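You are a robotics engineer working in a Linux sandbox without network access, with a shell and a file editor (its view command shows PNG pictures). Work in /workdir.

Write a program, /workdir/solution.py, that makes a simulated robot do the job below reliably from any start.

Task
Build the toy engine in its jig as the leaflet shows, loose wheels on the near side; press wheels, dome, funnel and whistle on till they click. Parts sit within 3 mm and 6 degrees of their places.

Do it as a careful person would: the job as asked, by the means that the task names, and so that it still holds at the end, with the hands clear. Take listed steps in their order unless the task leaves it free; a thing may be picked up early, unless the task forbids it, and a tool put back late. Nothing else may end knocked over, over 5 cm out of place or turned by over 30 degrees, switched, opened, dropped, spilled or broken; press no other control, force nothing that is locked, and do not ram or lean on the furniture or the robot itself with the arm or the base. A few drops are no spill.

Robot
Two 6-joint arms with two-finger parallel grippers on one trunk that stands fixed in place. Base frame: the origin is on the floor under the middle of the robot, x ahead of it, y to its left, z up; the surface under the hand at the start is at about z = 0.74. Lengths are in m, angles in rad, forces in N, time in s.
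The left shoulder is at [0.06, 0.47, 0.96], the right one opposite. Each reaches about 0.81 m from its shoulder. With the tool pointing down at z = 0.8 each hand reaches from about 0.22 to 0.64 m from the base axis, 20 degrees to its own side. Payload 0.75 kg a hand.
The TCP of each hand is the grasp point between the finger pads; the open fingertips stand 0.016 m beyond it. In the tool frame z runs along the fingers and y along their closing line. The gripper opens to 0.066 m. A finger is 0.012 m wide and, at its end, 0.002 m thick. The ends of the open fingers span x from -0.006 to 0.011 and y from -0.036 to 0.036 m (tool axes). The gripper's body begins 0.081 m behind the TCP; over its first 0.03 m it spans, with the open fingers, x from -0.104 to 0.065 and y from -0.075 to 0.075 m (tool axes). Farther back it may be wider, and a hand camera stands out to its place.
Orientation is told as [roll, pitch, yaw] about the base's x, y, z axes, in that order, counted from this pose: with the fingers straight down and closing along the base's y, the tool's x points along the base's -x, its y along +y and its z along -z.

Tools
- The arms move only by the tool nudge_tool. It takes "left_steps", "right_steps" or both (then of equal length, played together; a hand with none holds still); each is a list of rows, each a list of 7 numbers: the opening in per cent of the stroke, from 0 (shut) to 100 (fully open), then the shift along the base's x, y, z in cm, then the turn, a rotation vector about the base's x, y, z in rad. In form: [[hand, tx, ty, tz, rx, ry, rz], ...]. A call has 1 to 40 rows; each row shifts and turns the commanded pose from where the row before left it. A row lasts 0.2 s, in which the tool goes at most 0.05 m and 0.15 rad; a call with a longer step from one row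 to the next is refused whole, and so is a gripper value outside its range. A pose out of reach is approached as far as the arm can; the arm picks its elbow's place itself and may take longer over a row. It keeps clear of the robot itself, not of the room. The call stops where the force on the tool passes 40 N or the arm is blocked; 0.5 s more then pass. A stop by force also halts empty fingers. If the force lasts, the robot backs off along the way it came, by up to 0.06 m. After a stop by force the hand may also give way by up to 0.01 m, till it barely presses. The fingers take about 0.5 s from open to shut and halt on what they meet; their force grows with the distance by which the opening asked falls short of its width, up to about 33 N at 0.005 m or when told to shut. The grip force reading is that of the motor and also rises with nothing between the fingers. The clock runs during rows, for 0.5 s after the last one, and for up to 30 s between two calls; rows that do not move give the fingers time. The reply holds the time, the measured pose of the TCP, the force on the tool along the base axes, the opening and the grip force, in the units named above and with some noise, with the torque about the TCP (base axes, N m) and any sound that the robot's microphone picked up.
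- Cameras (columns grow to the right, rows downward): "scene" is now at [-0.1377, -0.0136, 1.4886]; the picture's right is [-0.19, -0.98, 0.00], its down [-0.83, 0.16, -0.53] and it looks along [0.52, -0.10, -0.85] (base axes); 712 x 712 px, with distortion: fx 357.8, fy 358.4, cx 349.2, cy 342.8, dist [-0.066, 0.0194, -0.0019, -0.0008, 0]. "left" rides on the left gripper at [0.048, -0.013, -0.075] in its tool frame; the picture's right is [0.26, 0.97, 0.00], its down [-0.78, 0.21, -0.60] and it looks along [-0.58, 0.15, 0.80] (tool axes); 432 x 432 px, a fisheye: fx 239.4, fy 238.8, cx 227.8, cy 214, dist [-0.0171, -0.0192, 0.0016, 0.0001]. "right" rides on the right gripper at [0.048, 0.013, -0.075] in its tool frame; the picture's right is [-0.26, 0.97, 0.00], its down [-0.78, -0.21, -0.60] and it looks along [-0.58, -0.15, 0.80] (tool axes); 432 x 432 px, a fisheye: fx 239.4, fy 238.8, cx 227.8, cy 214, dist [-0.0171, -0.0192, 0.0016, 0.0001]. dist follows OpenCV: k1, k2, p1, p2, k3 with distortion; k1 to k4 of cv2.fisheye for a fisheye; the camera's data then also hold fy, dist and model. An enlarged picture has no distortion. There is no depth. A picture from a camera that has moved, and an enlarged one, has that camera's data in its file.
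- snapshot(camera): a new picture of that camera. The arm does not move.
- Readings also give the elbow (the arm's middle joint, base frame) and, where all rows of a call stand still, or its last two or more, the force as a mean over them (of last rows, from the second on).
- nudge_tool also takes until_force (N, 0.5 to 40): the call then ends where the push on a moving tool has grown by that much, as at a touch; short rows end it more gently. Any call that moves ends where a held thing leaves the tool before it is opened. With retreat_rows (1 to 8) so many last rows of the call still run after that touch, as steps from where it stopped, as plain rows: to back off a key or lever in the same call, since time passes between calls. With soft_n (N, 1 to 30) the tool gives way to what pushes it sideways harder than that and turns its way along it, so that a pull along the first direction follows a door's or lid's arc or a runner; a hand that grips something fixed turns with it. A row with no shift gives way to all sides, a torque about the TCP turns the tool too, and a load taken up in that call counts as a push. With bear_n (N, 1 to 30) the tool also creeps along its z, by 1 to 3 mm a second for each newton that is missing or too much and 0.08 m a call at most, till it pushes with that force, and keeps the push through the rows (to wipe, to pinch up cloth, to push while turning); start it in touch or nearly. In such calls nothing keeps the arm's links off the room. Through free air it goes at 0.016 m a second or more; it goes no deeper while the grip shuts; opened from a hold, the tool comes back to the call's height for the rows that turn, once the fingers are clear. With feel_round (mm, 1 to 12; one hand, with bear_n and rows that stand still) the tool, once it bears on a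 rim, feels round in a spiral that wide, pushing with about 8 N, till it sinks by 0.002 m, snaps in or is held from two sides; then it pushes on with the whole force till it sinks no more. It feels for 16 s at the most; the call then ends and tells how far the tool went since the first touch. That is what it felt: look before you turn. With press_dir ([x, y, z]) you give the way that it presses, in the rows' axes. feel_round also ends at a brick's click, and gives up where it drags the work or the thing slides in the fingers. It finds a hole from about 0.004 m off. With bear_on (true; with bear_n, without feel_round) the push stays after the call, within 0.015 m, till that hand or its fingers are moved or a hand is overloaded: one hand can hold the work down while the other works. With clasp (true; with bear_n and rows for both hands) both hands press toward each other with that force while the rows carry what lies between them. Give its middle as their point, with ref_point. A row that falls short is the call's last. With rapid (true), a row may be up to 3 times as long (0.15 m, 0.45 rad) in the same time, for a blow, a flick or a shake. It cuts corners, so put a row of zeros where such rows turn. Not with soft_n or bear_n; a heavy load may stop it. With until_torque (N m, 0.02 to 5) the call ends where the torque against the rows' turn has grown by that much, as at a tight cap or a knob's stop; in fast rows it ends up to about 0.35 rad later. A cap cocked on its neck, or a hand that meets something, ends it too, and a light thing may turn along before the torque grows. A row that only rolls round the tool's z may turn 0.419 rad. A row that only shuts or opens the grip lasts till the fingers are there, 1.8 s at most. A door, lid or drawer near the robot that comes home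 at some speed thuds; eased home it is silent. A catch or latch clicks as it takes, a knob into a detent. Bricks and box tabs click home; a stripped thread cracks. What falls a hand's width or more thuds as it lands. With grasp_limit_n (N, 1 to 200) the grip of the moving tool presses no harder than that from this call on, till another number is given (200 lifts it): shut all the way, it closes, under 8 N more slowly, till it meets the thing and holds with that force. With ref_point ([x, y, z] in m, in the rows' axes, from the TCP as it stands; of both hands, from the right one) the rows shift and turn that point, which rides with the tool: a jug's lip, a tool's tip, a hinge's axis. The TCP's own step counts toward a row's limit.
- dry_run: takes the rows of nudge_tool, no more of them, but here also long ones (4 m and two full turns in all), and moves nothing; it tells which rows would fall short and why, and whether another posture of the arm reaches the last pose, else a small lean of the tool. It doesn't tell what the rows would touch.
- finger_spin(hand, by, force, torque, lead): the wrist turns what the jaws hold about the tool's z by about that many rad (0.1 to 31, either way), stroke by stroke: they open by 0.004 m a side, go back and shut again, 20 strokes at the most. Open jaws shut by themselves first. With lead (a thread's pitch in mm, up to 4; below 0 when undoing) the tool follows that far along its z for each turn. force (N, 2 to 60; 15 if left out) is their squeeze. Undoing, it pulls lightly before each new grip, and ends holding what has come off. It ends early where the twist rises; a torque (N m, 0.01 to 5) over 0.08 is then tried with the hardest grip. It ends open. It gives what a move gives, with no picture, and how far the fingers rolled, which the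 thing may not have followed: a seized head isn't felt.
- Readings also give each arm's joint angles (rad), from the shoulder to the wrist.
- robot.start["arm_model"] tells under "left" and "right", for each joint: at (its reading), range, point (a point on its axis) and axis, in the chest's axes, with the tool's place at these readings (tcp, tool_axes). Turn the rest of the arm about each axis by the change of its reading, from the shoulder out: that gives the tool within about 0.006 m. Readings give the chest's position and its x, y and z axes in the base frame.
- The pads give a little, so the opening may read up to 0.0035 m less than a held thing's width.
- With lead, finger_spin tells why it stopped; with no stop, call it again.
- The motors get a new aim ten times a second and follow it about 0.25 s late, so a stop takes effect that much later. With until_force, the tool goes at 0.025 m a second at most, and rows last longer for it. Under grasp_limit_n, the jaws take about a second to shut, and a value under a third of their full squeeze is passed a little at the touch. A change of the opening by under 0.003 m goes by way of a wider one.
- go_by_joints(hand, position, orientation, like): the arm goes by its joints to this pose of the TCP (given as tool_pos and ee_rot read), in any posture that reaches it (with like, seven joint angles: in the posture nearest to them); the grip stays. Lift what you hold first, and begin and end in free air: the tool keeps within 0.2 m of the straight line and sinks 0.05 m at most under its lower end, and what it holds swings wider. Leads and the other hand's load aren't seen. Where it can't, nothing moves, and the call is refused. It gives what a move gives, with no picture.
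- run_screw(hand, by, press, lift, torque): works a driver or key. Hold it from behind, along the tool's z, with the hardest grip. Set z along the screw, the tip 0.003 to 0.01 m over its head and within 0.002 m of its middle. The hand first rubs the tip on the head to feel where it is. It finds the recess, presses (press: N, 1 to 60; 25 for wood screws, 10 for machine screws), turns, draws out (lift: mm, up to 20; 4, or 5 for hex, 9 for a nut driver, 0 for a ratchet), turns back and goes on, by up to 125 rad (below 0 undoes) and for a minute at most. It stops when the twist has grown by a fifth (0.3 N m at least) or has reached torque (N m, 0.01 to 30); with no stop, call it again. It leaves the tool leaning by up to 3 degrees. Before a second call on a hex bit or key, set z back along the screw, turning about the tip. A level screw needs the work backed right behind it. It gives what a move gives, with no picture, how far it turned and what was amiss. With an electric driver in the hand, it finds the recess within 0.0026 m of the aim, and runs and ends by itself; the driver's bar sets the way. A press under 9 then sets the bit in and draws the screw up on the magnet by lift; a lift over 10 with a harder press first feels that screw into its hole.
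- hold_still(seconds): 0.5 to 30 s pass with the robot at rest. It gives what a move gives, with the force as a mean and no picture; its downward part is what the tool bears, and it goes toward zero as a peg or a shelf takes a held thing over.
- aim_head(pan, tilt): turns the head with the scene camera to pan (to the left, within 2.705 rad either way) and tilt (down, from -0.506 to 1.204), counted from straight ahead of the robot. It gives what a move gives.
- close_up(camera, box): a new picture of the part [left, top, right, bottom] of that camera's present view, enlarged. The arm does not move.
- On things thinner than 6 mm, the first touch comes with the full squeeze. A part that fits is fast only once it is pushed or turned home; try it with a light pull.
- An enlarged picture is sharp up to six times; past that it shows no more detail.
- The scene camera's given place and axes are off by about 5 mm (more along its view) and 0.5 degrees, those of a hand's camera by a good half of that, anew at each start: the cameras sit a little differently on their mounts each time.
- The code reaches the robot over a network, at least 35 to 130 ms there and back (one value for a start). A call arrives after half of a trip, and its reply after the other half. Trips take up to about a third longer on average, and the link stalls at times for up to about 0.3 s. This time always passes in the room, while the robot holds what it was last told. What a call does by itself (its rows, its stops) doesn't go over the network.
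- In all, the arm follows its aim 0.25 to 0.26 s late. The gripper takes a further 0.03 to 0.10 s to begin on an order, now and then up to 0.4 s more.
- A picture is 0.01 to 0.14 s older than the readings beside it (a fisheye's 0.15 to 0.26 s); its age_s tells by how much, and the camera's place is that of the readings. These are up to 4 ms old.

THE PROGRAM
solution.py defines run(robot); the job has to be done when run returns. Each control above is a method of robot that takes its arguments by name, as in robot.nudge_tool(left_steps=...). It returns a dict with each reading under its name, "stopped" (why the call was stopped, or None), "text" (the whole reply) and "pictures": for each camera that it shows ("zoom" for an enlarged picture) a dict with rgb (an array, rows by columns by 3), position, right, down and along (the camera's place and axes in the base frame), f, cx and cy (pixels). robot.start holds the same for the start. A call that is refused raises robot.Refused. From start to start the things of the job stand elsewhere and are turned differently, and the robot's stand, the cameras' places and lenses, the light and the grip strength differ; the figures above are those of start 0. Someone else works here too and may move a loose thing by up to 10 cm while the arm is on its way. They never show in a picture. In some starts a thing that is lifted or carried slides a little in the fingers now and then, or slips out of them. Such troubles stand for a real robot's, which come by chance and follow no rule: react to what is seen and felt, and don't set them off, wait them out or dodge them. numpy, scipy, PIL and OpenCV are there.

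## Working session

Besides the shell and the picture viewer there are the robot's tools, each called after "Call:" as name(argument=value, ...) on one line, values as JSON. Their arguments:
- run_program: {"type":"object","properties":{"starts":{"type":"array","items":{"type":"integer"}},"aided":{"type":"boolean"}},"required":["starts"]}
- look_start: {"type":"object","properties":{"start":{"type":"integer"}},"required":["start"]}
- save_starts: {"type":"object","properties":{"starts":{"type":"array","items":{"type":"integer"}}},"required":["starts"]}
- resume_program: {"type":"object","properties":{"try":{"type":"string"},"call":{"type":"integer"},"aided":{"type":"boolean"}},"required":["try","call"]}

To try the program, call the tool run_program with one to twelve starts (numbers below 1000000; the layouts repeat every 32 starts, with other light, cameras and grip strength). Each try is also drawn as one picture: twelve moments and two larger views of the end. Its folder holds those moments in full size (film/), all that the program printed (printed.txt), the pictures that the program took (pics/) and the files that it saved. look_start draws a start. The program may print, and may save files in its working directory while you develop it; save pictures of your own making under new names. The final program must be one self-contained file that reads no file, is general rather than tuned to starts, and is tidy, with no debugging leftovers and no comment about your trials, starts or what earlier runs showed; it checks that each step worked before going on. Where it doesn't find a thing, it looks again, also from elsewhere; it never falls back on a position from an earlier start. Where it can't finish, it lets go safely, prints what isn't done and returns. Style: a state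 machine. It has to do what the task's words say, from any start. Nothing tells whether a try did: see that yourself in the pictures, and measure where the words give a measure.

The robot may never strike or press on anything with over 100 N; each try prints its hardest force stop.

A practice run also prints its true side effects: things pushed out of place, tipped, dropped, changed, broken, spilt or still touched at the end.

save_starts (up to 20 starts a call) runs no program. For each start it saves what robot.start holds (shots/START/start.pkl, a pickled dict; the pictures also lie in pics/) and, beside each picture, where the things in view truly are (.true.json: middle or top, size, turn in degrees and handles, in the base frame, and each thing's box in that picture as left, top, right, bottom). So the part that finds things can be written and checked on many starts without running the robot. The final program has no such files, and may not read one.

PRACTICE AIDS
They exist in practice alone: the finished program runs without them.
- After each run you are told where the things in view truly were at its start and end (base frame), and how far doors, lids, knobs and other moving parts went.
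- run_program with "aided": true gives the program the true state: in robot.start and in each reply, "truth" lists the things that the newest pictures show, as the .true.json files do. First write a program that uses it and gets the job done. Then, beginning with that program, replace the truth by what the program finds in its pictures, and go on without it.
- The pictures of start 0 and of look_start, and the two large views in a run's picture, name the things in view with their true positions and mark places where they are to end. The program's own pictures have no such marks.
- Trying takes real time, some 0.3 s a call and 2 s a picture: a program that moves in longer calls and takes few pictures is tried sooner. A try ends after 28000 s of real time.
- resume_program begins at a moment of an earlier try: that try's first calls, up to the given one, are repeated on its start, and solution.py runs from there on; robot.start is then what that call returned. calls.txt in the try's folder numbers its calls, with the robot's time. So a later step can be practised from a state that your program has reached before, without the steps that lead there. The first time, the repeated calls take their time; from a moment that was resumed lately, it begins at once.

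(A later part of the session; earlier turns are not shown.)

```bash
cd /workdir; cat src/g_plan.py
```

```text
# ----------------------------------------------------------------------------- planning

PARKING = {hand: pose((0.25, side * 0.55, 1.12), DOWN) for hand, side in zip(HANDS, (1, -1))}
LEANS = (0, 12, 24, 30, 36, 45, 54, 63, 78, 90, 102, 117, 126, 135, 145, 160, 180)
BACK = pose(-Z * 0.03)
LIFT = 0.04
FOREARM_CLUSTER = Cluster([Body(Shape().box((-35, 35), (-35, 35), (-300, 0)), np.eye(4))])
STAND_CLUSTER = Cluster([Body(STAND, np.eye(4))])


def hand_bodies(tool, gap):
    return finger_bodies(tool, gap) + [Body(PALM, tool)]


@functools.cache
def hand_cluster(gap_in_mm):
    return Cluster(hand_bodies(np.eye(4), gap_in_mm * MM))


@functools.cache
def finger_cluster(side):
    return Cluster([Body(FINGERS[side], np.eye(4))])


@functools.cache
def part_cluster(kind):
    return Cluster(kind.bodies(np.eye(4)))


HAND_CORNERS = hand_cluster(50).corners[ConvexHull(hand_cluster(50).corners).vertices]


class Grasp:
    """Where the hand is in a part's frame, how wide it is on the part, and how wide on its way there."""

    def __init__(self, tool, width, opening, lean=0.0, cost=0.0):
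        self.tool, self.width, self.opening, self.lean, self.cost = tool, width, opening, lean, cost

    @property
    def release(self):
        """How wide the hand has to open to let go."""
        return min(self.opening, max(self.width + 4 * MM, self.opening - 7 * MM))

    def slid(self, tool):
        return Grasp(tool, self.width, self.opening, self.lean, self.cost)


class GripGrasp(Grasp):
    """A grip taken with the hand leaning about the closing line, and perhaps askew. It has no opening unless just the pads touch the part."""

    def __init__(self, kind, grip, lean, skew=0.0, roll=0.0):
        askew = about_z(skew) @ rot(np.cross(grip.closing, Z) * roll)
        closing, along = askew @ grip.closing, askew @ rot(grip.closing * lean) @ -Z
        turn = np.c_[np.cross(closing, along), closing, along]
        point = grip.point(lean) + Z * (len(grip.band) - 1) * grip.width / 2 * abs(np.tan(roll))
        self.tool = pose(point - turn @ (PAD_MIDDLE, 0, FINGERTIP - grip.depth), turn)
        self.kind, self.width, self.lean, self.askew = kind, grip.width, lean, np.hypot(skew * (not kind.round), roll)
        self.cost = grip.cost + 3 * self.askew

    def clear(self, gap, back):
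        return part_cluster(self.kind).clearance(hand_cluster(round(gap / MM)), self.tool @ pose(-Z * back), 0.01) > 1.4 * MM

    def meets(self, side):
        finger = shifted(self.tool, Z * 2 * MM) @ pose(Y * side * (self.width / 2 - 3 * MM))
        return part_cluster(self.kind).clearance(finger_cluster(side), finger, 0.01) < 0

    def opening(self):
        if not (all(map(self.meets, FINGERS)) if self.askew else self.clear(self.width + 4 * MM, 0)):
            return None
        return first(gap for gap in np.minimum(self.width + np.array([11, 18, 25]) * MM, FULL_GAP)
                     if all(self.clear(gap - 2 * MM, back) for back in (0, 0.008, 0.018, 0.03)))


@functools.cache
def grasps_of(kind):
    leans = {side * lean for lean in LEANS for side in (1, -1) if lean < (110 if kind.flips else 180)} | {0 if kind.flips else 180}
    rolls = (0, 18 * DEG, -18 * DEG) if kind in (BOILER, SMOKEBOX) else (0,)
    grasps = [GripGrasp(kind, grip, lean * DEG, 0, roll) for grip in kind.grips for lean in sorted(leans) for roll in rolls
              if not roll or grip.closing is Y]
    return [grasp for grasp in grasps if grasp.opening]


@functools.cache
def askew_grasps_of(kind):
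    """More grasps, at any lean and not all square to the part's faces: good enough to fetch it from the edge of the reach."""
    random, count = np.random.default_rng(0), 1500 if kind.round else 6000
    leans = random.choice((1, -1), count) * random.triangular(0, 40, 120, count)
    askew = random.uniform(-1, 1, (count, 2)) * ((9, 5.5) if kind is PLATE else (26, 24)) * (random.random((count, 2)) < 0.75)
    return [GripGrasp(kind, random.choice(kind.grips), *angles) for angles in np.radians(np.c_[leans, askew])]


@functools.cache
def fingertip_grasps():
    """The shut hand in many leans and turns, with its lowest point on the origin."""
    tips, angles = hand_cluster(0).corners[hand_cluster(0).corners[:, 2] > 0], np.arange(12) * np.pi / 6
    turns = [about_z(heading) @ about_y(lean) @ about_z(yaw) @ DOWN
             for lean in np.arange(8, 65, 8) * DEG for heading in angles for yaw in angles]
    return [Grasp(pose(-turn @ tips[(tips @ turn[2]).argmin()], turn), 0, 0) for turn in turns]


def swept(place, stroke, spacing=0.013):
    """Closely spaced poses along a straight stroke."""
    return [shifted(place, stroke * share) for share in np.linspace(0, 1, int(norm(stroke) / spacing) + 2)]


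def strain(q):
    """A cost for postures near the joints' limits or with a stretched elbow; infinite out of reach."""
    room = np.minimum(q - JOINT_RANGE[0], JOINT_RANGE[1] - q) - (0.12, 0.025, 0.2, 0.12, 0.07, 0.12)
    cost = (np.maximum(0, 1 - room / (0.3, 0.12, 0.57, 0.8, 0.38, 0.6)) ** 2) @ (1, 1, 5.2, 1, 1.8, 1)
    return np.where((room > 0).all(-1), cost + 0.05 * np.abs(q[..., 5]), np.inf)


def lean_costs(tools):
    """A cost for a leaning hand; infinite where it lies nearly flat or touches the table."""
    lean = np.arccos(np.clip(-tools[..., 2, 2], -1, 1))
    height = (tools[..., 2, :3] @ HAND_CORNERS.T).min(-1) + tools[..., 2, 3] - TABLE
    return np.where((lean < 72 * DEG) & (height > 1.1 * MM), (lean / 0.8) ** 2, np.inf)


def slant_costs(tools):
    """A cost for a camera that sees what the fingers hold from the side rather than from above."""
    slant = np.arccos(-tools[..., 2, :3] @ unit(PADS - CAMERA_MOUNTS["left"][:3, 3] * (1, 0, 1)))
    return (np.maximum(0, slant - 40 * DEG) / (18 * DEG)) ** 2


def posture_costs(arm, tools, lift):
    """What poses of the hand cost on a bare table, if it also has to get to where the lift takes it."""
    costs = lean_costs(tools)
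    possible = np.isfinite(costs)
    costs[possible] += np.maximum(strain(arm.reach(tools[possible])), 0.5 * strain(arm.reach(pose(lift) @ tools[possible])))
    return costs


class Choice:
    """A pose of a part at which an arm can hold it with a grasp."""

    def __init__(self, cost, arm, grasp, place):
        self.cost, self.arm, self.grasp, self.place = cost, arm, grasp, place
        self.tool = place @ grasp.tool


class Options:
    """The ways to hold a part at one of some poses, by pairs of an arm and a grasp.

    Each pair has a cheap lower bound on its cost; its clearance is only worked out when asked for."""

    def __init__(self, planner, pairs, places, lift, fitting):
        self.planner, self.pairs, self.places, self.lift, self.fitting = planner, pairs, places, lift, fitting
        self.costs = np.array([[grasp.cost / 2] * len(places) for _, grasp in pairs])
        for arm in planner.arms:
            if own := [k for k, pair in enumerate(pairs) if pair[0] is arm]:
                self.costs[own] += posture_costs(arm, places @ np.array([[pairs[k][1].tool] for k in own]), lift)
        self.bounds, self.choices = self.costs.min(1), {}

    def charge(self, costs):
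        self.costs += costs
        self.bounds = self.costs.min(1)

    def sweep(self, choice):
        """The hand's gap and its poses at the part, on its way back, and on its way in from the side."""
        tools = [choice.tool @ BACK] + ([choice.tool] if self.lift[2] else swept(choice.tool, self.lift))
        return choice.grasp.release if self.fitting else choice.grasp.opening, tools

    def best(self, k):
        if k not in self.choices:
            (arm, grasp), best = self.pairs[k], Choice(np.inf, *self.pairs[k], self.places[0])
            for i in np.argsort(self.costs[k]):
                if self.costs[k, i] >= best.cost or grasp.opening is None:
                    break
                choice = Choice(self.costs[k, i], arm, grasp, self.places[i])
                choice.cost += self.planner.crowding(arm, *self.sweep(choice))
                best = min(best, choice, key=lambda option: option.cost)
            self.choices[k] = best
        return self.choices[k]

    def ranked(self, count, extra=0.0):
        """The best few choices, each with its cost plus the extra one of its pair."""
        found, extra = [], np.broadcast_to(extra, self.bounds.shape)
        for k in np.argsort(self.bounds + extra):
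            if self.bounds[k] + extra[k] >= (found[count - 1][0] if len(found) >= count else np.inf):
                break
            if np.isfinite(self.best(k).cost):
                found = sorted(found + [(self.best(k).cost + extra[k], k)])
        return [self.best(k) for _, k in found[:count]]

    def least(self):
        return min([choice.cost for choice in self.ranked(1)], default=np.inf)

    def takes(self, kind, rest):
        """The best few choices with which the part could be set down in a rest."""
        tools = pose(Z * TABLE) @ rest @ kind.symmetries @ np.array([[grasp.tool] for _, grasp in self.pairs])
        return self.ranked(10, lean_costs(tools).min(1))


class Plan:
    """A part is to be picked and then fitted for a step, or used to rake another one out by a stroke, or else set down.

    With nowhere to put it, it is just dragged along the stroke."""

    def __init__(self, cost, thing, pick, put, step=None, stroke=None):
        self.cost, self.thing, self.pick, self.put, self.step, self.stroke, self.raked = cost, thing, pick, put, step, stroke, None


def cheapest(options):
    return min((option for option in options if option and np.isfinite(option.cost)), key=lambda option: option.cost, default=None)


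class Planner:
    """Chooses grasps, places and ways among some bodies that stand on the table."""

    def __init__(self, world, arms, bodies):
        self.world, self.arms, self.obstacles = world, arms, Cluster(bodies)

    def clearance(self, arm, cluster, q, limit):
        """How far the hand and the forearm keep from things, and how high the hand's lowest point is.

        The robot keeps clear of its stand by its own readings, so that is checked as well."""
        tool = arm.calibration.tool(arm.hand, q)
        forearm = pose(tool[:3, 3] - tool[:3, 2] * HAND_LENGTH, about_z(q[0]) @ about_y(q[1] + q[2]))
        room = min(self.obstacles.clearance(cluster, tool, limit), STAND_CLUSTER.clearance(cluster, forward(arm.hand, q), limit) + 2 * MM)
        if forearm[2, 3] < TABLE + 0.3:
            room = min(room, self.obstacles.clearance(FOREARM_CLUSTER, forearm, limit))
        return room, (cluster.corners @ tool[2, :3]).min() + tool[2, 3] - TABLE

    def crowding(self, arm, gap, tools):
        """What it costs that things come near the hand in these poses; infinite if they touch."""
        room = 0.01
        for q in arm.reach(np.array(tools)):
            room = self.clearance(arm, hand_cluster(round(gap / MM)), q, room)[0] if np.isfinite(q).all() else 0
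            if room < 0.8 * MM:
                return np.inf
        return 3 * (1 - room / 0.01) ** 3

    def picks(self, kind, place, pairs=None):
        return Options(self, pairs or list(itertools.product(self.arms, grasps_of(kind))), place @ kind.symmetries, Z * LIFT, False)

    def fetches(self, thing):
        """The picks for setting a part down elsewhere: square ones, and askew ones if those are hard."""
        picks = self.picks(thing.kind, thing.pose)
        if picks.least() <= 4.5:
            return picks
        askew = self.picks(thing.kind, thing.pose, list(itertools.product(self.arms, askew_grasps_of(thing.kind))))
        return self.picks(thing.kind, thing.pose, picks.pairs + [(choice.arm, choice.grasp) for choice in askew.ranked(8)])

    def fits(self, step, pairs=None):
        pairs = pairs or list(itertools.product(self.arms, grasps_of(step.kind)))
        places = pose(Z * step.short) @ self.world.jig @ step.place @ step.kind.symmetries
        options = Options(self, pairs, places, step.entry * (step.catches[0] + 0.012 - step.short), True)
        if step.kind is WHEEL:
            options.charge([[0 if 20 * DEG < grasp.lean < 40 * DEG else np.inf] for _, grasp in pairs])
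        elif step.kind is not AXLE:
            options.charge(slant_costs(places @ np.array([[grasp.tool] for _, grasp in pairs])))
        return options

    def spots(self, kind, rest):
        """Poses at which a part can be set down clear of everything else, and what their crowding costs."""
        grid = self.world.jig[:3, 3] + np.mgrid[-0.22:0.2:0.02, -0.45:0.46:0.025, 0:1].reshape(3, -1).T
        radius = np.linalg.norm(apply(rest, kind.corners)[:, :2], axis=1).max()
        to_edge = grid[:, 0] - grid[0, 0] + 0.05
        room = np.min([self.obstacles.distances(grid + Z * height) for height in (0.004, 0.11)] + [to_edge], axis=0) - radius
        turns = [pose(rotation=rot(Z * yaw)) @ rest for yaw in np.arange(12) * np.pi / 6]
        turns = turns[:1] if kind.round and abs(rest[2, 2]) > 0.99 else turns
        free = np.flatnonzero((room > (-0.07 if kind is PLATE else 0.018)) & (grid[:, 0] > 0.25))
        free = free[::len(free) * len(turns) // 2500 + 1]
        return (np.array([pose(grid[k]) @ turn for k in free for turn in turns]).reshape(-1, 4, 4),
                np.repeat(2 * (1 - room[free].clip(0, 0.07) / 0.07) ** 2, len(turns)))

    def relay(self, thing, takes, onward, rest):
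        """A plan that sets the part down in a rest with one of the takes, where one of the onward choices gets at it."""
        kind, legs = thing.kind, [takes] + ([onward] if onward else [])
        spots, crowding = self.spots(kind, rest)
        if not takes or not len(spots):
            return None
        places = spots[:, None] @ kind.symmetries
        bounds = [np.array([end.cost + posture_costs(end.arm, places @ end.grasp.tool, Z * LIFT).min(1) for end in leg]) for leg in legs]
        totals, best = crowding + sum(bound.min(0) for bound in bounds), None
        roomy = (k for k in np.argsort(totals) if np.isfinite(totals[k]) and self.room(kind, spots[k]) > 0.014)
        for k in itertools.islice(roomy, 50):
            if best and totals[k] > best.cost - 0.1:
                break
            ways = [cheapest(Plan(leg[i].cost + at.cost, thing, leg[i], at) for i in np.argsort(bound[:, k])[:2]
                             for at in self.picks(kind, spots[k], [(leg[i].arm, leg[i].grasp)]).ranked(1))
                    for leg, bound in zip(legs, bounds)]
            if all(ways):
                best = cheapest([best, Plan(crowding[k] + sum(way.cost for way in ways), thing, ways[0].pick, ways[0].put)])
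        return best

    def direct(self, thing, puts, step=None):
        """The best plan that puts the part in place with the grasp that picks it."""
        picks, best = self.picks(thing.kind, thing.pose, puts.pairs), None
        for k in np.argsort(picks.bounds + puts.bounds):
            if picks.bounds[k] + puts.bounds[k] >= (best.cost if best else np.inf):
< truncated lines 294-324 >
...       top = corners[corners[:, 2] > corners[:, 2].max() - 0.5 * MM]
        spans = [axis * np.ptp(top @ axis) for axis in sorted(thing.pose[:3, :3].T, key=lambda axis: abs(axis[2]))[:2]]
        places = np.array([pose(top.mean(0) + 0.3 * offset) for offset in grid @ spans])
        options = Options(self, list(itertools.product(self.arms, fingertip_grasps())), places, Z * LIFT, False)
        options.charge(1.5 * np.abs(grid).sum(1))
        return options.ranked(24)

    def drag(self, thing, touches, stroke):
        """The best plan that draws a part along a stroke with one of the touches."""
        return cheapest(Plan(touch.cost / 2 + on.cost / 2, thing, touch, None, stroke=stroke) for touch in touches
                        for on in Options(self, [(touch.arm, touch.grasp)], touch.place[None], stroke, True).ranked(1))

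    def rakes(self, thing, stroke):
        """The ways to hold the footplate aslant, with its lower end just above the table, so that it can push a part along a stroke."""
        way, part, places, costs = unit(stroke), Cluster(thing.bodies), [], []
        line, bulk = pose(np.r_[thing.middle[:2], TABLE + 4 * MM], np.c_[way, np.cross(Z, way), Z]), ConvexHull(thing.kind.corners).volume
        for dip in np.radians((8, 25, 45, 70, 90, 110)):
            tilted = pose(rotation=about_y(dip))
            lowest = min(apply(tilted, PLATE.corners), key=lambda corner: corner[2])
            starts = (line @ shifted(tilted, (-lowest[0] - back, 0, -lowest[2])) for back in np.arange(0.012, 0.2, 0.003))
            start = next(start for start in starts if part.clearance(part_cluster(PLATE), start, 0.02) > 0.01)
            for aside in sorted(np.arange(-36, 37, 6) * MM, key=abs):
                place = shifted(start, line[:3, 1] * aside)
                if (room := min(self.room(PLATE, passed) for passed in swept(place, stroke))) > 2.5 * MM:
                    places += list(place @ PLATE.symmetries)
                    costs += [(aside / 0.015) ** 2 + (np.sin(dip) * bulk / 8e-5) ** 2 + (4 * MM / room) ** 2] * len(PLATE.symmetries)
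                    if room > 8 * MM:
                        break
        if not places:
            return None
        pairs = [(arm, grasp) for arm in self.arms for grasp in grasps_of(PLATE) if abs(grasp.lean) < 60 * DEG]
        options = Options(self, pairs, np.array(places), stroke, True)
        options.charge(costs)
        return options

    def detour(self, thing, puts):
        """The best plan that sets the part down on the way to its place, upright if one move can do that."""
        kind, picks, onward = thing.kind, self.fetches(thing), puts.ranked(6)
        rests = kind.rests[:1] + [rest for rest in kind.rests[1:] if not thing.upright and abs(rest[2, 2] - thing.pose[2, 2]) > 0.5]
        for targets, rest in itertools.product((onward, []), rests) if onward else ():
            if relay := self.relay(thing, picks.takes(kind, rest), targets, rest):
                relay.cost += 2 + 3 * thing.relays + (0 if targets else 20)
                return relay
        return None

    def pinches(self, step):
        """The best way to pinch a wheelset: one fingertip on top of the far wheel, the other at the near hub."""
        choices = []
        for arm, lean, side in itertools.product(self.arms, np.arange(-35, 36, 5) * DEG, (1, -1)):
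            turn = rot(X * lean) @ rot(-Y * 19.5 * DEG) @ rot(Z * side * np.pi / 2) @ DOWN
            tip = np.array([PAD_MIDDLE, np.sign(turn[0, 1]) * FULL_GAP / 2, FINGERTIP])
            tread = self.world.jig @ pose((0.025, step.y, AXLE_HEIGHT * MM), rot(X * lean)) @ pose(Z * 0.022)
            tool = pose(tread[:3, 3] - self.world.jig[:3, :3] @ turn @ tip, self.world.jig[:3, :3] @ turn)
            cost = posture_costs(arm, tool[None], tread[:3, 2] * 0.03)[0] + (lean / 0.6) ** 2
            if np.isfinite(cost):
                cost += self.crowding(arm, FULL_GAP, [tool, shifted(tool, tread[:3, 2] * 0.025)])
                choices.append(Choice(cost, arm, Grasp(inv(tread) @ tool, FULL_GAP, FULL_GAP), tread))
        return cheapest(choices)

    def pokes(self, thing, hub, radius, stroke):
        """The best pose in which the shut fingers end a stroke against a part, with their tips at a radius above a hub."""
        part, options, best = Cluster(thing.bodies), [], None
        for arm, lean, tilt, quarter in itertools.product(self.arms, np.arange(-36, 37, 12) * DEG, np.arange(0, 37, 12) * DEG, range(4)):
            leaning = self.world.jig[:3, :3] @ rot(X * lean)
            turn = leaning @ rot(-Y * tilt) @ rot(Z * quarter * np.pi / 2) @ DOWN
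            tool = pose(hub + leaning[:, 2] * radius - turn @ PADS, turn)
            options.append((posture_costs(arm, tool[None], Z * 0.03)[0], arm, tool))
        for cost, arm, tool in sorted(options, key=lambda option: option[0]):
            if cost >= (best.cost if best else np.inf):
                break
            backs = (back for back in np.arange(0, 0.012, 0.5 * MM)
                     if part.clearance(hand_cluster(0), shifted(tool, -unit(stroke) * back), 0.01) > 0)
            if (back := next(backs, None)) is not None:
                end = shifted(tool, -unit(stroke) * back)
                cost += (back / 0.005) ** 2 + self.crowding(arm, 0, [end, shifted(end, -stroke), shifted(end, Z * 0.03 - stroke)])
                best = cheapest([best, Choice(cost, arm, Grasp(np.eye(4), 0, 0), end)])
        return best

    def lifted(self, arm, cluster):
        """The pose to which the hand lifts what it has taken: straight up, or aslant if something hangs over it."""
        def room(lift):
            tools = np.array([shifted(arm.tool, lift * share) for share in np.linspace(0.25, 1, 7)])
            return min(self.obstacles.clearance(cluster, tool, 2.5 * MM) for tool in tools) - np.isnan(arm.reach(tools)).any()

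        slants = [about_z(heading) @ X * length for length in (0.02, 0.045) for heading in np.arange(8) * np.pi / 4]
        lifts = [Z * LIFT] + ([Z * LIFT + slant for slant in slants] if room(Z * LIFT) < 0.5 * MM else [])
        return shifted(arm.tool, max(lifts, key=lambda lift: room(lift) - 0.03 * norm(lift)))

    def raised(self, arm, cluster, q, level):
        """The posture in which the hand's lowest point is up at a level, drawn in as far as the reach needs."""
        tool = arm.calibration.tool(arm.hand, q)
        lift = Z * max(0, level - self.clearance(arm, cluster, q, 0)[1])
        inward = unit((SHOULDERS[arm.hand] - tool[:3, 3] + tool[:3, 2] * HAND_LENGTH) * (1, 1, 0))
        options = arm.reach(np.array([shifted(tool, lift + inward * pull) for pull in np.arange(0, 0.25, 0.01)]))
        return next((option for option in options if option[2] > min(q[2], 0.55)), q + (0, -2 * lift[2], 0, 0, 0, 0))

    def route(self, arm, cluster, goal, margin):
        """Postures that lead the hand up, over everything in between, and down to the goal."""
        def shortfall(start, end, least):
            count = int(norm((end - start) * (5, 5, 4, 2, 2, 1)) / 0.12) + 2
            rooms = [self.clearance(arm, cluster, q, least) for q in np.linspace(start, end, count)]
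            return least - min(min(room, height + 0.01) for room, height in rooms) - 2 * MM

        routes, narrow = [], [self.clearance(arm, cluster, q, margin)[0] for q in (arm.q, goal)]
        for level in (0.085, 0.13, 0.18, 0.23, 0.29):
            knots = [arm.q] + [self.raised(arm, cluster, q, level) for q in (arm.q, goal)] + [goal]
            routes.append((sum(max(0, shortfall(*leg)) for leg in zip(knots, knots[1:], (narrow[0], margin, narrow[1]))), knots[1:]))
            if routes[-1][0] == 0:
                break
        return min(routes, key=lambda route: route[0])[1]


def plan_step(world, arms, step):
    """The next thing to do for a step: fit a part, bring one into reach, or clear away what is in the way."""
    room = [body for back in (0, 0.02) for body in step.kind.bodies(world.jig @ shifted(step.place, step.entry * back))]
    blockers = in_the_way(world, [], room)
    if any(thing.kind is not step.kind for thing in blockers) or len(blockers) > 1:
        return plan_clearing(world, arms, [], room) or first(plan_freeing(world, arms, thing) for thing in blockers)
    planners = {thing: Planner(world, arms, world.bodies(thing)) for thing in blockers or world.loose_things() if thing.kind is step.kind}
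    best = cheapest(planner.direct(thing, planner.fits(step), step) for thing, planner in planners.items())
    for thing, planner in planners.items():
        if not best or best.cost > planner.picks(thing.kind, thing.pose).least() + planner.fits(step).least() + 3:
            best = cheapest([best, planner.detour(thing, planner.fits(step))])
    bare = Planner(world, arms, world.fixtures() + world.engine())
    for thing, planner in planners.items():
        for options in (lambda among: among.fits(step), lambda among: among.fetches(thing))[:1 if best else 2]:
            free = options(bare)
            if options(planner).least() > free.least() + 2.5:
                gap, tools = free.sweep(free.ranked(1)[0])
                if plan := plan_clearing(world, arms, [thing], [body for tool in tools for body in hand_bodies(tool, gap)]):
                    return plan
    return best or first(plan_freeing(world, arms, thing) for thing in planners if bare.fetches(thing).least() > 8)


def in_the_way(world, spared, sweep):
    """The loose parts that some bodies would touch."""
    cluster = Cluster(sweep)
    return [thing for thing in world.loose_things() if thing not in spared
            and cluster.clearance(part_cluster(thing.kind), thing.pose, 0.01) < 4 * MM]


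def plan_clearing(world, arms, spared, sweep):
    """A plan that takes a loose part out of the way of some bodies."""
    shadow = [Body(body.shape, shifted(body.pose, -Z * drop)) for body in sweep for drop in (0, 0.04)]
    return first(plan_removal(world, arms, thing, shadow) for thing in in_the_way(world, spared, sweep) if thing.relays < 3)


def plan_removal(world, arms, thing, shunned=()):
    """A plan that sets a part down where it is in nobody's way and can be picked when its turn comes."""
    picks, step = Planner(world, arms, world.bodies(thing)).fetches(thing), last_step(thing.kind)
    onward = Planner(world, arms, world.fixtures() + world.engine_before(step)).fits(step).ranked(6)
    apron = [Body(APRON, world.jig)] if any(map(world.lacks, STEPS[:6])) else []
    later = Planner(world, arms, world.bodies(thing) + world.engine_before(step) + apron + list(shunned))
    return first(later.relay(thing, picks.takes(thing.kind, rest), targets, rest) for rest in thing.kind.rests for targets in (onward, []))


def plan_unloading(world, arms, thing, take):
    """A plan that sets down a held part: so that it stands if that can be done, or else just as it hangs."""
    planner, hanging = Planner(world, arms, world.bodies(thing)), thing.kind.resting(thing.pose)
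    rests = thing.kind.rests + [shifted(hanging, Z * height) for height in (0, 0.008, 0.02)]
    return first(planner.relay(thing, [take], [], rest) for rest in rests)


def plan_freeing(world, arms, thing):
    """The next thing to do to get a part out of where no hand can grasp it. If dragging does not help, raking gets its turn."""
    if thing.relays > 6:
        return None
    strokes = Planner(world, arms, world.fixtures() + world.engine()).strokes(thing)[:30]
    return first(means(world, arms, thing, strokes) for means in (plan_dragging, plan_raking)[::-1 if thing.relays % 3 == 2 else 1])


def plan_dragging(world, arms, thing, strokes):
    """The next thing to do so that the fingertips draw a low part along one of the strokes."""
    if thing.middle[2] > TABLE + 0.011 or thing.propped:
        return None
    bare, plans = Planner(world, arms, world.fixtures() + world.engine()), []
    touches = bare.touches(thing)
    for cost, stroke in strokes:
        if plans and cost > min(plan.cost for plan in plans) - 1:
            break
        if drag := bare.drag(thing, touches, stroke):
            path = [body for passed in swept(thing.pose, stroke) for body in thing.kind.bodies(passed)]
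            path += [body for tool in [drag.pick.tool @ BACK] + swept(drag.pick.tool, stroke) for body in hand_bodies(tool, 0)]
            blockers = in_the_way(world, [thing], path)
            if plan := plan_clearing(world, arms, [thing], path) if blockers else drag:
                plan.cost = cost + drag.cost + 3 * len(blockers)
                plans.append(plan)
    return cheapest(plans)


def plan_raking(world, arms, thing, strokes):
    """The next thing to do so that the footplate pushes a part along one of the strokes."""
    if not (plate := first(other for other in world.loose_things() if other.kind is PLATE and other is not thing)):
        return None
    bare, planner = Planner(world, arms, world.fixtures() + world.engine()), Planner(world, arms, world.bodies(plate))
    among, plans = Planner(world, arms, [body for body in world.bodies(thing) if body.shape not in PLATE.pieces[0]]), []
    for cost, stroke in strokes:
        if plans and cost > min(plan.cost for plan in plans) - 1:
            break
        path = [body for passed in swept(thing.pose, stroke) for body in thing.kind.bodies(passed)]
        blockers = in_the_way(world, [thing], path)
        rakes = (bare if blockers else among).rakes(thing, stroke) or bare.rakes(thing, stroke)
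        if rakes and np.isfinite(rakes.least()):
            put = rakes.ranked(1)[0]
            path += [body for passed in swept(put.place, stroke) for body in hand_bodies(passed @ put.grasp.tool, FULL_GAP) + PLATE.bodies(passed)]
            blockers = set(blockers + in_the_way(world, [thing, plate], path))
            plan = plan_clearing(world, arms, [thing], path) if blockers else planner.direct(plate, rakes)
            if plan and not blockers:
                plan.raked, plan.stroke = thing, stroke
            if plan := plan or not blockers and planner.detour(plate, rakes):
                plan.cost += cost + (0 if plan.raked else put.cost + 2 * len(blockers))
                plans.append(plan)
    return cheapest(plans)


def plan_ahead(world, arms):
    """A plan that fetches a part from where the growing engine would shut it in, while the footplate is still at hand."""
    now = Planner(world, arms, world.fixtures() + world.engine())
    for thing in world.loose_things():
        if thing.relays < 8:
            later = Planner(world, arms, world.fixtures() + world.engine_before(last_step(thing.kind))).picks(thing.kind, thing.pose).least()
            if later > 2 and later > min(now.picks(thing.kind, thing.pose).least() + 2, 8):
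                plan = plan_removal(world, arms, thing) if later > 8 or not thing.relays else None
                if plan := plan or later > 8 and plan_freeing(world, arms, thing):
                    return plan
    return None
```

```bash
cd /workdir; cat src/i_hands.py
```

```text
# ----------------------------------------------------------------------------- handling

RETRY_OFFSETS = np.array([(0, 0, 0), (0, 0, 0), (0, 1.3, 0.012), (0, -1.3, -0.012), (1.3, 0, -0.012), (-1.3, 0, 0.012)]) * (MM, MM, 1)


class Load:
    """A part in the fingers. hold is where the hand is seen to be in the part's frame, and taken is where it closed."""

    def __init__(self, arm, thing, grasp, hold):
        self.arm, self.thing, self.grasp, self.hold, self.taken = arm, thing, grasp, hold, hold

    @property
    def place(self):
        return self.arm.tool @ inv(self.hold)

    @property
    def firm(self):
        return -5 * MM < self.arm.gap - self.grasp.width < 3 * MM


class Hands:
    """What the arms can do with the parts. One arm works at a time, while the other is parked."""

    def __init__(self, link, eyes, arms, world):
        self.link, self.eyes, self.arms, self.world = link, eyes, arms, world
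        self.calibrated, self.out, self.load, self.way_out = set(), None, None, None

    def along(self, vector):
        """A vector of the jig's frame in the world."""
        return self.world.jig[:3, :3] @ vector

    def park(self):
        if self.out:
            self.travel(self.out, PARKING[self.out.hand], self.out.opening)
            self.out = None

    def carried(self, arm, opening=0.0):
        """The hand, with the part that it holds or else also with its fingers as they are about to open."""
        load = self.load.thing.kind.bodies(inv(self.load.hold)) if self.load else finger_bodies(np.eye(4), opening)
        return Cluster(hand_bodies(np.eye(4), arm.gap) + load)

    def travel(self, arm, tool, opening=0.0):
        """Takes the hand to a pose by a way that clears everything, once the other arm is out of the way."""
        if self.out is not arm:
            self.park()
            self.out = arm
        goal = arm.calibration.joints(arm.hand, tool)
        if not np.isfinite(goal).all():
            raise Trouble(f"a pose is out of the {arm.hand} arm's reach")
        planner = Planner(self.world, self.arms, self.world.bodies(self.load and self.load.thing))
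        self.way_out = None
        for posture in planner.route(arm, self.carried(arm, opening), goal, 0.02 if arm in self.calibrated else 0.045):
            if norm(posture - arm.goal) > 0.005:
                arm.swing(posture)
            arm.opening = opening

    def outlooks(self, arm, point, count):
        """Postures, well above everything, in which the hand's camera looks at a point."""
        random, planner, postures = np.random.default_rng(0), Planner(self.world, self.arms, self.world.bodies()), []
        toward = unit((SHOULDERS[arm.hand] - point) * (1, 1, 0))
        for _ in range(20 * count):
            place = point + toward * random.uniform(0, 0.3) + random.uniform((-0.1, -0.1, 0.12), (0.1, 0.1, 0.26))
            tool = pose(place, rot(np.r_[random.normal(0, 0.45, 2), 0]) @ rot(Z * random.uniform(-np.pi, np.pi)) @ DOWN)
            camera, q = tool @ CAMERA_MOUNTS[arm.hand], arm.reach(tool)
            if strain(q) < 2 and camera[:3, 2] @ unit(point + Z * 0.04 - camera[:3, 3]) > 0.88 and len(postures) < count:
                room, height = planner.clearance(arm, hand_cluster(66), q, 0.05)
                postures += [(q, tool, point - camera[:3, 3])] if room >= 0.05 and height > 0.11 else []
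        return postures

    def look_down(self, arm, point):
        """The hand's view of a point from steeply above and past the fingers; None if it cannot look there."""
        def flaw(posture):
            _, tool, sight = posture
            around = point + np.r_[np.eye(3), -np.eye(3)] * 0.025
            return unit(sight)[2] + sum(finger.hides(point - sight, around).mean() for finger in finger_bodies(tool, FULL_GAP))

        if not (postures := self.outlooks(arm, point, 60)):
            return None
        self.travel(arm, min(postures, key=flaw)[1], opening=FULL_GAP)
        return self.eyes.hand_view(arm)

    def examine(self, thing):
        """Looks for a part where it is believed to be, with one hand's camera and then the other's. Tells whether it is there."""
        arms = sorted(self.arms, key=lambda arm: norm(SHOULDERS[arm.hand] - thing.middle) - 0.1 * (arm is self.out))
        return any((view := self.look_down(arm, thing.middle)) and self.eyes.confirm(arm, view, thing) for arm in arms)

    def calibrate(self, arm):
        """Looks at the jig from the postures that tell the most about the arm, and at the fingers."""
        def worth(k):
            distance = norm(postures[k][2])
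            noise = np.repeat([distance ** 2 * 0.01, distance * 0.008], 3) ** 2
            return np.linalg.slogdet(arm.calibration.camera_doubt(arm.hand, postures[k][0]) / noise + np.eye(6))[1]

        postures, seen = self.outlooks(arm, self.world.jig[:3, 3], 150), 0
        for gap in [FULL_GAP, 0.02, 0.04] * 4:
            if seen < 7 and postures:
                self.travel(arm, postures.pop(max(range(len(postures)), key=worth))[1], opening=gap)
                view = self.eyes.hand_view(arm)
                seen += self.eyes.sight_engine(arm, view) is not None
                self.eyes.sight_fingers(arm, view)
        if seen < 4:
            raise Trouble(f"the {arm.hand} hand's camera does not find the jig")
        self.calibrated.add(arm)

    def sweep(self, fallen):
        """Looks over the table with the hands' cameras till all parts are found, first where the head cannot see."""
        jig = self.world.jig[:3, 3]
        for places in ([(-0.2, 0.12), (-0.2, 0.38)], [(0.1, 0.08), (0.12, 0.38), (-0.05, 0.3)]):
            for (arm, side), (x, y) in itertools.product(zip(self.arms, (1, -1)), places):
                point = jig + (x, side * y, 0)
                if self.world.missing() and (view := self.look_down(arm, point)):
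                    self.world.things += self.eyes.search(view, point, 0.2, self.world.missing(), fallen)

    def approach(self, thing, choice):
        """Looks at a part and brings the hand nearly to it. Gives the hand's pose at the part, or None if that has been moved."""
        arm, hold = choice.arm, inv(thing.pose) @ choice.tool
        self.travel(arm, shifted(choice.tool @ BACK, Z * 0.025), opening=choice.grasp.opening)
        for doubt, back in ((3 * MM, 0.022), (1 * MM, 0.004)):
            view = self.eyes.hand_view(arm)
            if not self.eyes.locate_loose(arm, view, thing, doubt, 12 * doubt):
                if not self.eyes.refind(view, thing):
                    self.world.forget(thing)
                    raise Trouble(f"the {thing.kind.name} is not where it was")
                self.withdraw()
                return None
            self.way_out = thing.pose @ hold @ BACK
            arm.glide(thing.pose @ hold @ pose(-Z * back))
        arm.settle(thing.pose @ hold @ pose(-Z * back), tolerance(1.5, 1.5, 1.5, 0.03), PADS)
        return thing.pose @ hold

    def grasp(self, thing, choice):
        """Closes the fingers on a part. Tells whether it still lay where the choice was made for."""
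        arm, grasp = choice.arm, choice.grasp
        try:
            if (target := self.approach(thing, choice)) is None:
                return False
            arm.settle(target, tolerance(1, 1, 0.8, 0.03), PADS)
            arm.set_gap(0)
            off, closing = difference(grasp.tool @ inv(target) @ arm.tool, grasp.tool), grasp.tool[:3, 1]
            load = Load(arm, thing, grasp, stepped(grasp.tool, np.r_[off[:3] - closing * (off[:3] @ closing), closing * (off[3:] @ closing)]))
            if not load.firm:
                arm.set_gap(grasp.opening)
                raise Trouble(f"the fingers did not close squarely on the {thing.kind.name}")
        except Trouble:
            grasp.cost += 1.5 * (thing in self.world.things)
            raise
        self.load = load
        self.way_out = Planner(self.world, self.arms, self.world.bodies(thing)).lifted(arm, self.carried(arm))
        return True

    def drag(self, plan):
        """Presses the shut fingertips on a part and draws it along. Tells whether it still lay where the plan was made for."""
        arm, thing, tip = plan.pick.arm, plan.thing, inv(plan.pick.grasp.tool)[:3, 3]
        if (target := self.approach(thing, plan.pick)) is None:
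            return False
        thing.relays, thing.pushed = thing.relays + 1, True
        for force in (0, 4, 8):
            arm.wipe([target], -Z * force, tip)
        arm.wipe(swept(target, plan.stroke, 4 * MM), -Z * 8, tip)
        arm.relax()
        self.way_out, thing.pose = shifted(arm.tool @ BACK, Z * 0.01), shifted(thing.pose, plan.stroke)
        self.withdraw()
        return True

    def withdraw(self):
        """Takes the hand out of the narrow place where it is, if it is in one."""
        if self.way_out is not None:
            target, self.way_out = self.way_out, None
            self.out.glide(target)

    def let_go(self, relaxed=True):
        """Opens the fingers so far that they keep as clear of the part as of its neighbours."""
        load, arm = self.load, self.load.arm
        planner = Planner(self.world, self.arms, self.world.bodies(load.thing))

        def room(gap):
            cluster = hand_cluster(round(gap / MM))
            return min([(gap - load.grasp.width) / 2] + [planner.obstacles.clearance(cluster, arm.tool @ back, 0.01) + 1 * MM
                                                         for back in (np.eye(4), BACK)])

        if relaxed:
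            arm.relax()
        load.thing.pose = load.place
        self.load, self.way_out = None, arm.tool @ BACK
        arm.set_gap(max(np.linspace(load.grasp.release, min(load.grasp.width + 0.022, FULL_GAP), 8), key=room))
        self.withdraw()

    def check_hold(self, view, doubt=1.0, wary=False):
        """Sees how the part is held. Tells how well it shows."""
        load = self.load
        load.thing.pose = load.place
        close = self.eyes.enlarged(load.arm.hand, view, load.thing.middle, 0.035) if load.thing.kind is AXLE else view
        return self.eyes.sight_held(close, load, doubt, wary) if load.firm else 0.0

    def learn_hold(self):
        """Sees how the part has been taken while it is still over the table, where it shows best."""
        if self.check_hold(self.eyes.hand_view(self.load.arm), doubt=2.4) < 0.45:
            raise Trouble(f"the {self.load.thing.kind.name} has not come up in the fingers as it was taken")
        self.load.taken = self.load.hold

    def look(self, seat=np.eye(4)):
        """Checks the part in the fingers. Gives its seat on the engine, as the same picture shows it.

        A keeper is hard to make out here, since its sides mirror the wood."""
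        load, view = self.load, self.eyes.hand_view(self.load.arm)
        load.thing.pose = load.place
        fix = self.eyes.sight_engine(load.arm, view)
        wary = load.thing.kind is KEEPER
        if self.check_hold(view, wary=wary) < (0.33 if wary else 0.45):
            raise Trouble(f"the {load.thing.kind.name} is not in the fingers as it was")
        return view, seat if fix is None else fix @ seat

    def set_down(self, choice):
        """Lowers the part till the table bears it; from higher up if it does not show how it is held."""
        load, arm = self.load, self.load.arm
        self.travel(arm, pose(Z * 0.035) @ choice.place @ load.hold)
        doubt = 1.5 * MM if self.check_hold(self.eyes.hand_view(arm), doubt=2.0) > 0.6 else 0.012
        target = choice.place @ load.hold
        self.way_out = shifted(target, Z * LIFT)
        arm.glide(shifted(target, Z * (4 * MM + 2 * doubt)))
        arm.advance(target, PADS, -Z, -doubt, 2.5 * MM, 2.5 * MM)
        self.let_go()
        load.thing.pose, load.thing.relays = choice.place, load.thing.relays + 1
        if not self.eyes.locate_loose(arm, self.eyes.hand_view(arm), load.thing, 3 * MM, 0.2):
            raise Trouble(f"the {load.thing.kind.name} does not lie as it was set down")

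    def unload(self):
        """Backs the hand out and sets down what it holds; a part that has left the fingers counts as missing."""
        self.withdraw()
        load = self.load
        if load and not load.firm:
            self.load = None
            self.world.things.remove(load.thing)
        elif load:
            load.thing.pose = load.place
            plan = plan_unloading(self.world, self.arms, load.thing, Choice(0, load.arm, load.grasp.slid(load.hold), load.place))
            if not plan:
                raise Trouble(f"there is no place to put the {load.thing.kind.name} down")
            self.set_down(plan.put)

    def rake(self, plan):
        """Pushes a part over the table with the lower end of the footplate, and lays that back."""
        load, arm, thing = self.load, self.load.arm, plan.raked
        self.travel(arm, pose(Z * 0.035) @ plan.put.place @ load.hold)
        self.look()
        start, corners = plan.put.place @ load.hold, apply(plan.put.place, PLATE.corners)
        self.way_out = shifted(start, Z * LIFT)
        thing.relays, thing.pushed = thing.relays + 1, True
        arm.glide(shifted(start, Z * 4 * MM))
        arm.settle(start, tolerance(2, 2, 1.2, 0.03), apply(inv(start), corners[corners[:, 2].argmin()]), tries=4)
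        arm.glide(shifted(start, plan.stroke + unit(plan.stroke) * 8 * MM), 0.008)
        self.way_out, thing.pose = shifted(arm.tool, Z * LIFT - unit(plan.stroke) * 0.025), shifted(thing.pose, plan.stroke)
        self.withdraw()
        self.set_down(plan.pick)

    def hover(self, step, choice, offset):
        """Brings the part to an offset from its place. Gives that place, in a turn that suits how it is now held."""
        load = self.load
        self.learn_hold()
        for _ in range(3):
            place = pose(-Z * step.short) @ choice.place
            self.travel(load.arm, pose(self.along(offset)) @ place @ load.hold)
            view, _ = self.look()
            if (slide := np.abs(difference(load.hold, choice.grasp.tool) / tolerance(2, 2, 2, 0.04)).max()) < 1:
                break
            planner = Planner(self.world, [load.arm], self.world.bodies(load.thing))
            choices = planner.fits(step, [(load.arm, load.grasp.slid(load.hold))]).ranked(1)
            if not choices and slide > 2:
                raise Trouble(f"the {step.kind.name} has slid too far in the fingers")
            choice = first(choices) or choice
            if norm(difference(pose(-Z * step.short) @ choice.place, place)) < 0.01:
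                break
        return view, place

    def fit(self, step, choice):
        """Lowers the part onto the engine, searching a little if it lands on a rim. A cap is then pressed home."""
        load, arm = self.load, self.load.arm
        _, place = self.hover(step, choice, step.aside + Z * (step.catches[0] + 0.012))
        self.way_out, middle = arm.tool, apply(self.world.jig, (0, step.y, step.place[2, 3]))
        self.link.clicked()
        for x, y, turn in RETRY_OFFSETS:
            seated = self.aim(place, self.along(step.aside) + Z * (step.catches[0] + 0.005))
            target, point = motion(np.r_[self.along(step.aside) + (x, y, 0), 0, 0, turn], middle) @ seated, apply(inv(seated), middle)
            if self.lower(step, target, point):
                break
            arm.relax()
            arm.advance(shifted(arm.tool, Z * (step.catches[0] + arm.miss(target, point)[2])), point, Z, 0, 5 * MM, 8 * MM, gain=0.3)
        else:
            raise Trouble(f"{step} does not go in")
        if step.kind in CAPS:
            load.thing.home = self.press(arm, apply(inv(load.hold), load.thing.kind.middle))
        if step.kind is AXLE:
            self.rest_axle(seated)
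        self.let_go(relaxed=step.kind is not AXLE)
        load.thing.pose, load.thing.step = place, step

    def aim(self, place, offset):
        """Holds the part at an offset from its place and looks. Gives the hand's pose that would seat it."""
        load = self.load
        for _ in range(3):
            load.arm.glide(pose(offset) @ place @ load.hold)
            hold = load.hold
            seat = self.look(place)[1]
            if (np.abs(difference(load.hold, hold)) < tolerance(3, 3, 3, 0.04)).all():
                return seat @ load.hold
        raise Trouble(f"the {load.thing.kind.name} keeps sliding in the fingers")

    def lower(self, step, target, point):
        """Goes down past each catch in short strides, easing off where the part binds. Tells whether it got past them all."""
        arm = self.load.arm

        def height():
            return -arm.miss(target, point)[2]

        def slide(end, gain, free=False):
            for stride in (4 * MM if step.kind is ROOF else 8 * MM, 3 * MM, 3 * MM):
                if arm.advance(target, point, -Z, end, stride, 8 * MM, gain):
                    if free:
                        arm.anchor()
                    return True
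                nearly = height() < end + 2 * MM
                arm.relax()
                if nearly:
                    return True
            return False

        def past(catch, gain=0.7):
            return arm.advance(target, point, -Z, max(catch - 5 * MM, step.short), 2 * MM, 4 * MM, gain) or height() < catch - 3.5 * MM

        for catch in step.catches:
            if not slide(catch + 2.5 * MM, 0.7, free=catch == step.catches[0] or step.kind is AXLE):
                return False
            arm.settle(shifted(target, Z * (catch + 2 * MM)), tolerance(0.5, 0.5, 2, 0.008), point, tries=3)
            if not (past(catch) or step.kind is KEEPER and arm.rub(point, self.along(Y * 1 * MM)) and past(catch, gain=0)):
                return False
        if step.kind is AXLE:
            return slide(3 * MM, 0.3)
        if down := slide(max(3 * MM, step.short), 0.3):
            arm.advance(target, point, -Z, step.short or -1.5 * MM, 1.5 * MM, 2.5 * MM, gain=0)
        return down or step.kind is not KEEPER

    def rest_axle(self, level):
        """An axle only just balances in its slot: its wheel end is laid down first, and drawn lightly against the chassis."""
        arm, across = self.load.arm, self.along(Y)
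        dipped = motion(np.r_[Z * 1 * MM - across * (arm.miss(level, PADS)[:3] @ across), across * 3 * DEG], apply(level, PADS)) @ level
        arm.glide(shifted(dipped, self.along(np.array([2.5, 0, 1]) * MM)))
        if arm.advance(dipped, PADS, self.along(-X), 0.4 * MM, 1.5 * MM, 4 * MM, gain=0.5):
            arm.advance(dipped, PADS, self.along(-X), -2.5 * MM, 1.2 * MM, 1.8 * MM, gain=0.5)

    def press(self, arm, point):
        """Bears down harder and harder. Tells whether something has clicked."""
        for force in (5, 9, 14, 20):
            arm.bear(-Z * force, point)
            if self.link.clicked():
                return True
        return False

    def thread(self, step, choice):
        """Slides the wheel onto its axle, which is watched through the wheel's hole, and levels the two."""
        load, arm, axle = self.load, self.load.arm, self.world.in_line(AXLE, step)
        view, place = self.hover(step, choice, np.array([-0.025, 0, 0.042]))
        seen = self.eyes.sight_axle(self.eyes.enlarged(arm.hand, view, apply(axle.pose, Z * 0.06), 0.016), axle, 0.4)
        turn, way = rot(turn_between(place[:3, 2], axle.pose[:3, 2])) @ place[:3, :3], -axle.pose[:3, 2]

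        def miss(distance=0.0):
            """What the hand has to do to hold the wheel's face in line with the axle, at a distance before its end."""
            return arm.miss(pose(apply(axle.pose, Z * (AXLE.height + distance)), turn) @ load.hold, hub)

        def aside():
            return miss()[:3] - way * (miss()[:3] @ way)

        hub, fine = inv(load.hold)[:3, 3], tolerance(0.6, 0.2, 0.2, 0.005)
        self.way_out = pose(apply(axle.pose, Z * (AXLE.height + 0.018)), turn) @ load.hold
        arm.glide(shifted(self.way_out, way * 4 * MM))
        arm.settle(shifted(self.way_out, way * 9 * MM), tolerance(2, 1, 1, 0.015), hub, tries=4)
        for looks, allowed in enumerate(np.linspace(0.5, 1.4, 10) * MM):
            held, shows = self.eyes.sight_through_wheel(load, axle, (0.2, 0.8, 1.2))
            seen, hub = seen or shows, inv(load.hold)[:3, 3]
            if (left := miss()[:3] @ way) < 3.5 * MM and norm(aside()) < allowed and held and seen:
                break
            if looks > 2 and not seen:
                raise Trouble(f"the axle for {step} does not show")
            arm.steer(miss(max(left - 4 * MM, 2.3 * MM)), hub, fine)
        else:
            raise Trouble(f"{step} does not line up with its axle")
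        start, stride, depth, axle.astray = axle.middle, left + 2.5 * MM, -left, True
        for _ in range(6):
            arm.steer(np.r_[0.7 * aside(), 0, 0, 0], hub, fine, way * stride)
            if depth < 1 * MM and norm(aside()) > 2.6 * MM:
                raise Trouble(f"{step} has missed its axle")
            self.eyes.sight_through_wheel(load, axle, (1.0, 0.4, 0.4))
            depth, stride = -miss()[:3] @ way, 2.3 * MM
            if depth > 7 * MM or (axle.middle - start) @ way > 4.5 * MM or (place - load.place)[:3, 3] @ way < 2.5 * MM:
                break
        if depth < 4.5 * MM:
            raise Trouble(f"{step} does not go onto its axle")
        start = arm.tool
        end = pose(self.along(np.array([-0.8 * MM, (load.place - place)[:3, 3] @ self.along(Y), 0.5 * MM]))) @ place @ load.hold
        for share in (0.5, 1):
            arm.steer(arm.miss(stepped(start, difference(end, start) * share), hub), hub, fine)
        self.let_go()
        load.thing.pose, load.thing.step, axle.pose, axle.astray = place, step, self.world.jig @ axle.step.place, False

    def poke(self, thing, hub, radius, stroke):
        """Pushes a part toward its place with the shut fingers, and stays there. Tells how far short they came to rest."""
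        thing.pose = self.world.jig @ thing.step.place
        choice = Planner(self.world, self.arms, self.world.bodies(thing)).pokes(thing, apply(thing.pose, hub), radius, stroke)
        if not choice:
            return None
        arm, start = choice.arm, shifted(choice.tool, -stroke)
        self.travel(arm, shifted(start, Z * 0.025))
        self.way_out = arm.tool
        self.eyes.sight_engine(arm, self.eyes.hand_view(arm), without=thing)
        arm.glide(shifted(start, Z * 5 * MM))
        arm.settle(start, tolerance(1.5, 1.5, 1, 0.03), PADS, tries=3)
        arm.advance(choice.tool, PADS, unit(stroke), -5 * MM, 3 * MM, 4.5 * MM)
        return arm.miss(choice.tool, PADS)[:3] @ unit(stroke)

    def push_flush(self, axle):
        """Pushes an axle in till its fixed wheel lies against the chassis."""
        stroke, axle.astray = 0.017 if axle.astray else 0.011, False
        if self.poke(axle, np.zeros(3), 0.015, self.along(-X * stroke)) is not None:
            self.out.relax()
            self.out.shift(self.along(X * 4 * MM))
            self.withdraw()

    def push_down(self, thing):
        """Pushes a part down from above, beside the peg if that stands out of it. A keeper that hangs on a wheel is worked off it."""
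        top = Z * thing.kind.height + X * 0.013 * (thing.kind in (SMOKEBOX, CAB, ROOF))
        high = max(0, thing.middle[2] - apply(self.world.jig @ thing.step.place, thing.kind.middle)[2])
        self.link.clicked()
        if (short := self.poke(thing, top, 0, -Z * (high + 8 * MM))) is None:
            raise Trouble(f"no hand can get at {thing.step} to press it")
        thing.home = self.press(self.out, PADS) if thing.kind in CAPS else abs(short) < 2.5 * MM
        if thing.kind is KEEPER and short > 2.5 * MM:
            strokes = np.sin(np.linspace(0, 2 * np.pi, 13)) * 6 * MM * (-1) ** thing.presses
            self.out.wipe([shifted(self.out.tool, self.along(X * stroke)) for stroke in strokes], -Z * 7, PADS)
        self.out.relax()
        self.withdraw()
        if short < -3.5 * MM and not thing.home:
            self.world.things.remove(thing)
            raise Trouble(f"the fingers do not feel {thing.step}")

    def pinch(self, wheel):
        """Presses a wheel onto its axle: one fingertip bears on the far wheel's tread while the other closes on the hub."""
        world, axle = self.world, self.world.in_line(AXLE, wheel.step)
        others = [body for thing in world.things if thing not in (wheel, axle) for body in thing.bodies]
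        choice = Planner(world, self.arms, world.fixtures() + [Body(JIG, world.jig)] + others).pinches(wheel.step)
        if not choice:
            raise Trouble(f"no hand can get at {wheel.step} to press it")
        arm, outward, tip = choice.arm, choice.place[:3, 2], inv(choice.grasp.tool)[:3, 3]
        astride = shifted(choice.tool, self.along(-X * 4 * MM))
        self.travel(arm, shifted(astride, outward * 0.028), opening=FULL_GAP)
        self.way_out = arm.tool
        arm.settle(shifted(astride, outward * 0.028), tolerance(1, 2, 2, 0.02), tip, tries=2)
        arm.advance(astride, tip, -outward, 7 * MM, 5 * MM, 5 * MM)
        view = self.eyes.hand_view(arm)
        self.eyes.sight_engine(arm, view)
        wheel.pose = world.jig @ shifted(wheel.step.place, -X * 2 * MM)
        if not self.eyes.locate(view, wheel, spread_of((2 * MM, 0.4 * MM, 0.4 * MM), 0), 0.5):
            raise Trouble(f"{wheel.step} does not show")
        hub = apply(inv(world.jig) @ wheel.pose, Z * WHEEL.height)[0]
        target = shifted(choice.tool, self.along(X * (hub + 0.0372)))
        arm.settle(shifted(target, outward * 3 * MM), tolerance(0.5, 1, 1, 0.01), tip)
        arm.settle(shifted(target, outward * 0.5 * MM), tolerance(0.4, 0.8, 0.5, 0.01), tip)
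        clicked = self.squeeze(arm, target, tip, outward)
        arm.relax()
        arm.set_gap(FULL_GAP)
        self.withdraw()
        wheel.home = axle.home = clicked or self.link.clicked()
        if wheel.home:
            wheel.pose = world.jig @ wheel.step.place

    def squeeze(self, arm, target, tip, outward):
        """Bears on the tread, dragging the fingertip so that it keeps its place, and closes. Tells whether it has clicked."""
        def strayed(way):
            return (apply(arm.tool, tip * (1, arm.gap / FULL_GAP, 1)) - apply(target, tip)) @ way / MM

        def on_tread():
            return strayed(outward) > -4 and -3.5 < strayed(far) < 4

        self.link.clicked()
        far, opening = self.along(X), arm.gap - 7.5 * MM
        for bearing, drag in ((2.5, 0), (5, 2.5), (8, 4.5), (12, 4.5), (16, 4.5)):
            if strayed(outward) < -4:
                return False
            arm.bear(-outward * bearing - far * np.clip(drag + 1.5 * strayed(far), -3, min(bearing, 9)), tip)
        for grip, bearing, push in ((12, 16, 0), (12, 21, 2), (16, 21, 2)):
            for action in (functools.partial(arm.set_gap, opening, grip), functools.partial(arm.bear, -outward * bearing + far * push, tip)):
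                if on_tread():
                    action()
                if self.link.clicked():
                    return True
        return False

    def inspect(self, thing):
        """Checks, with the hand that has just let go, that a part is on the engine, and whether it is right down."""
        view, level = self.eyes.hand_view(self.out), thing.middle[2]
        self.eyes.sight_engine(self.out, view, without=thing)
        if not (thing.home or self.eyes.sight_seated(view, thing)):
            raise Trouble(f"{thing.step} does not show in its place")
        if thing.kind not in (AXLE, WHEEL, *CAPS):
            thing.home = thing.middle[2] < level + 2.5 * MM
        if thing.home:
            thing.pose = self.world.jig @ thing.step.place
```

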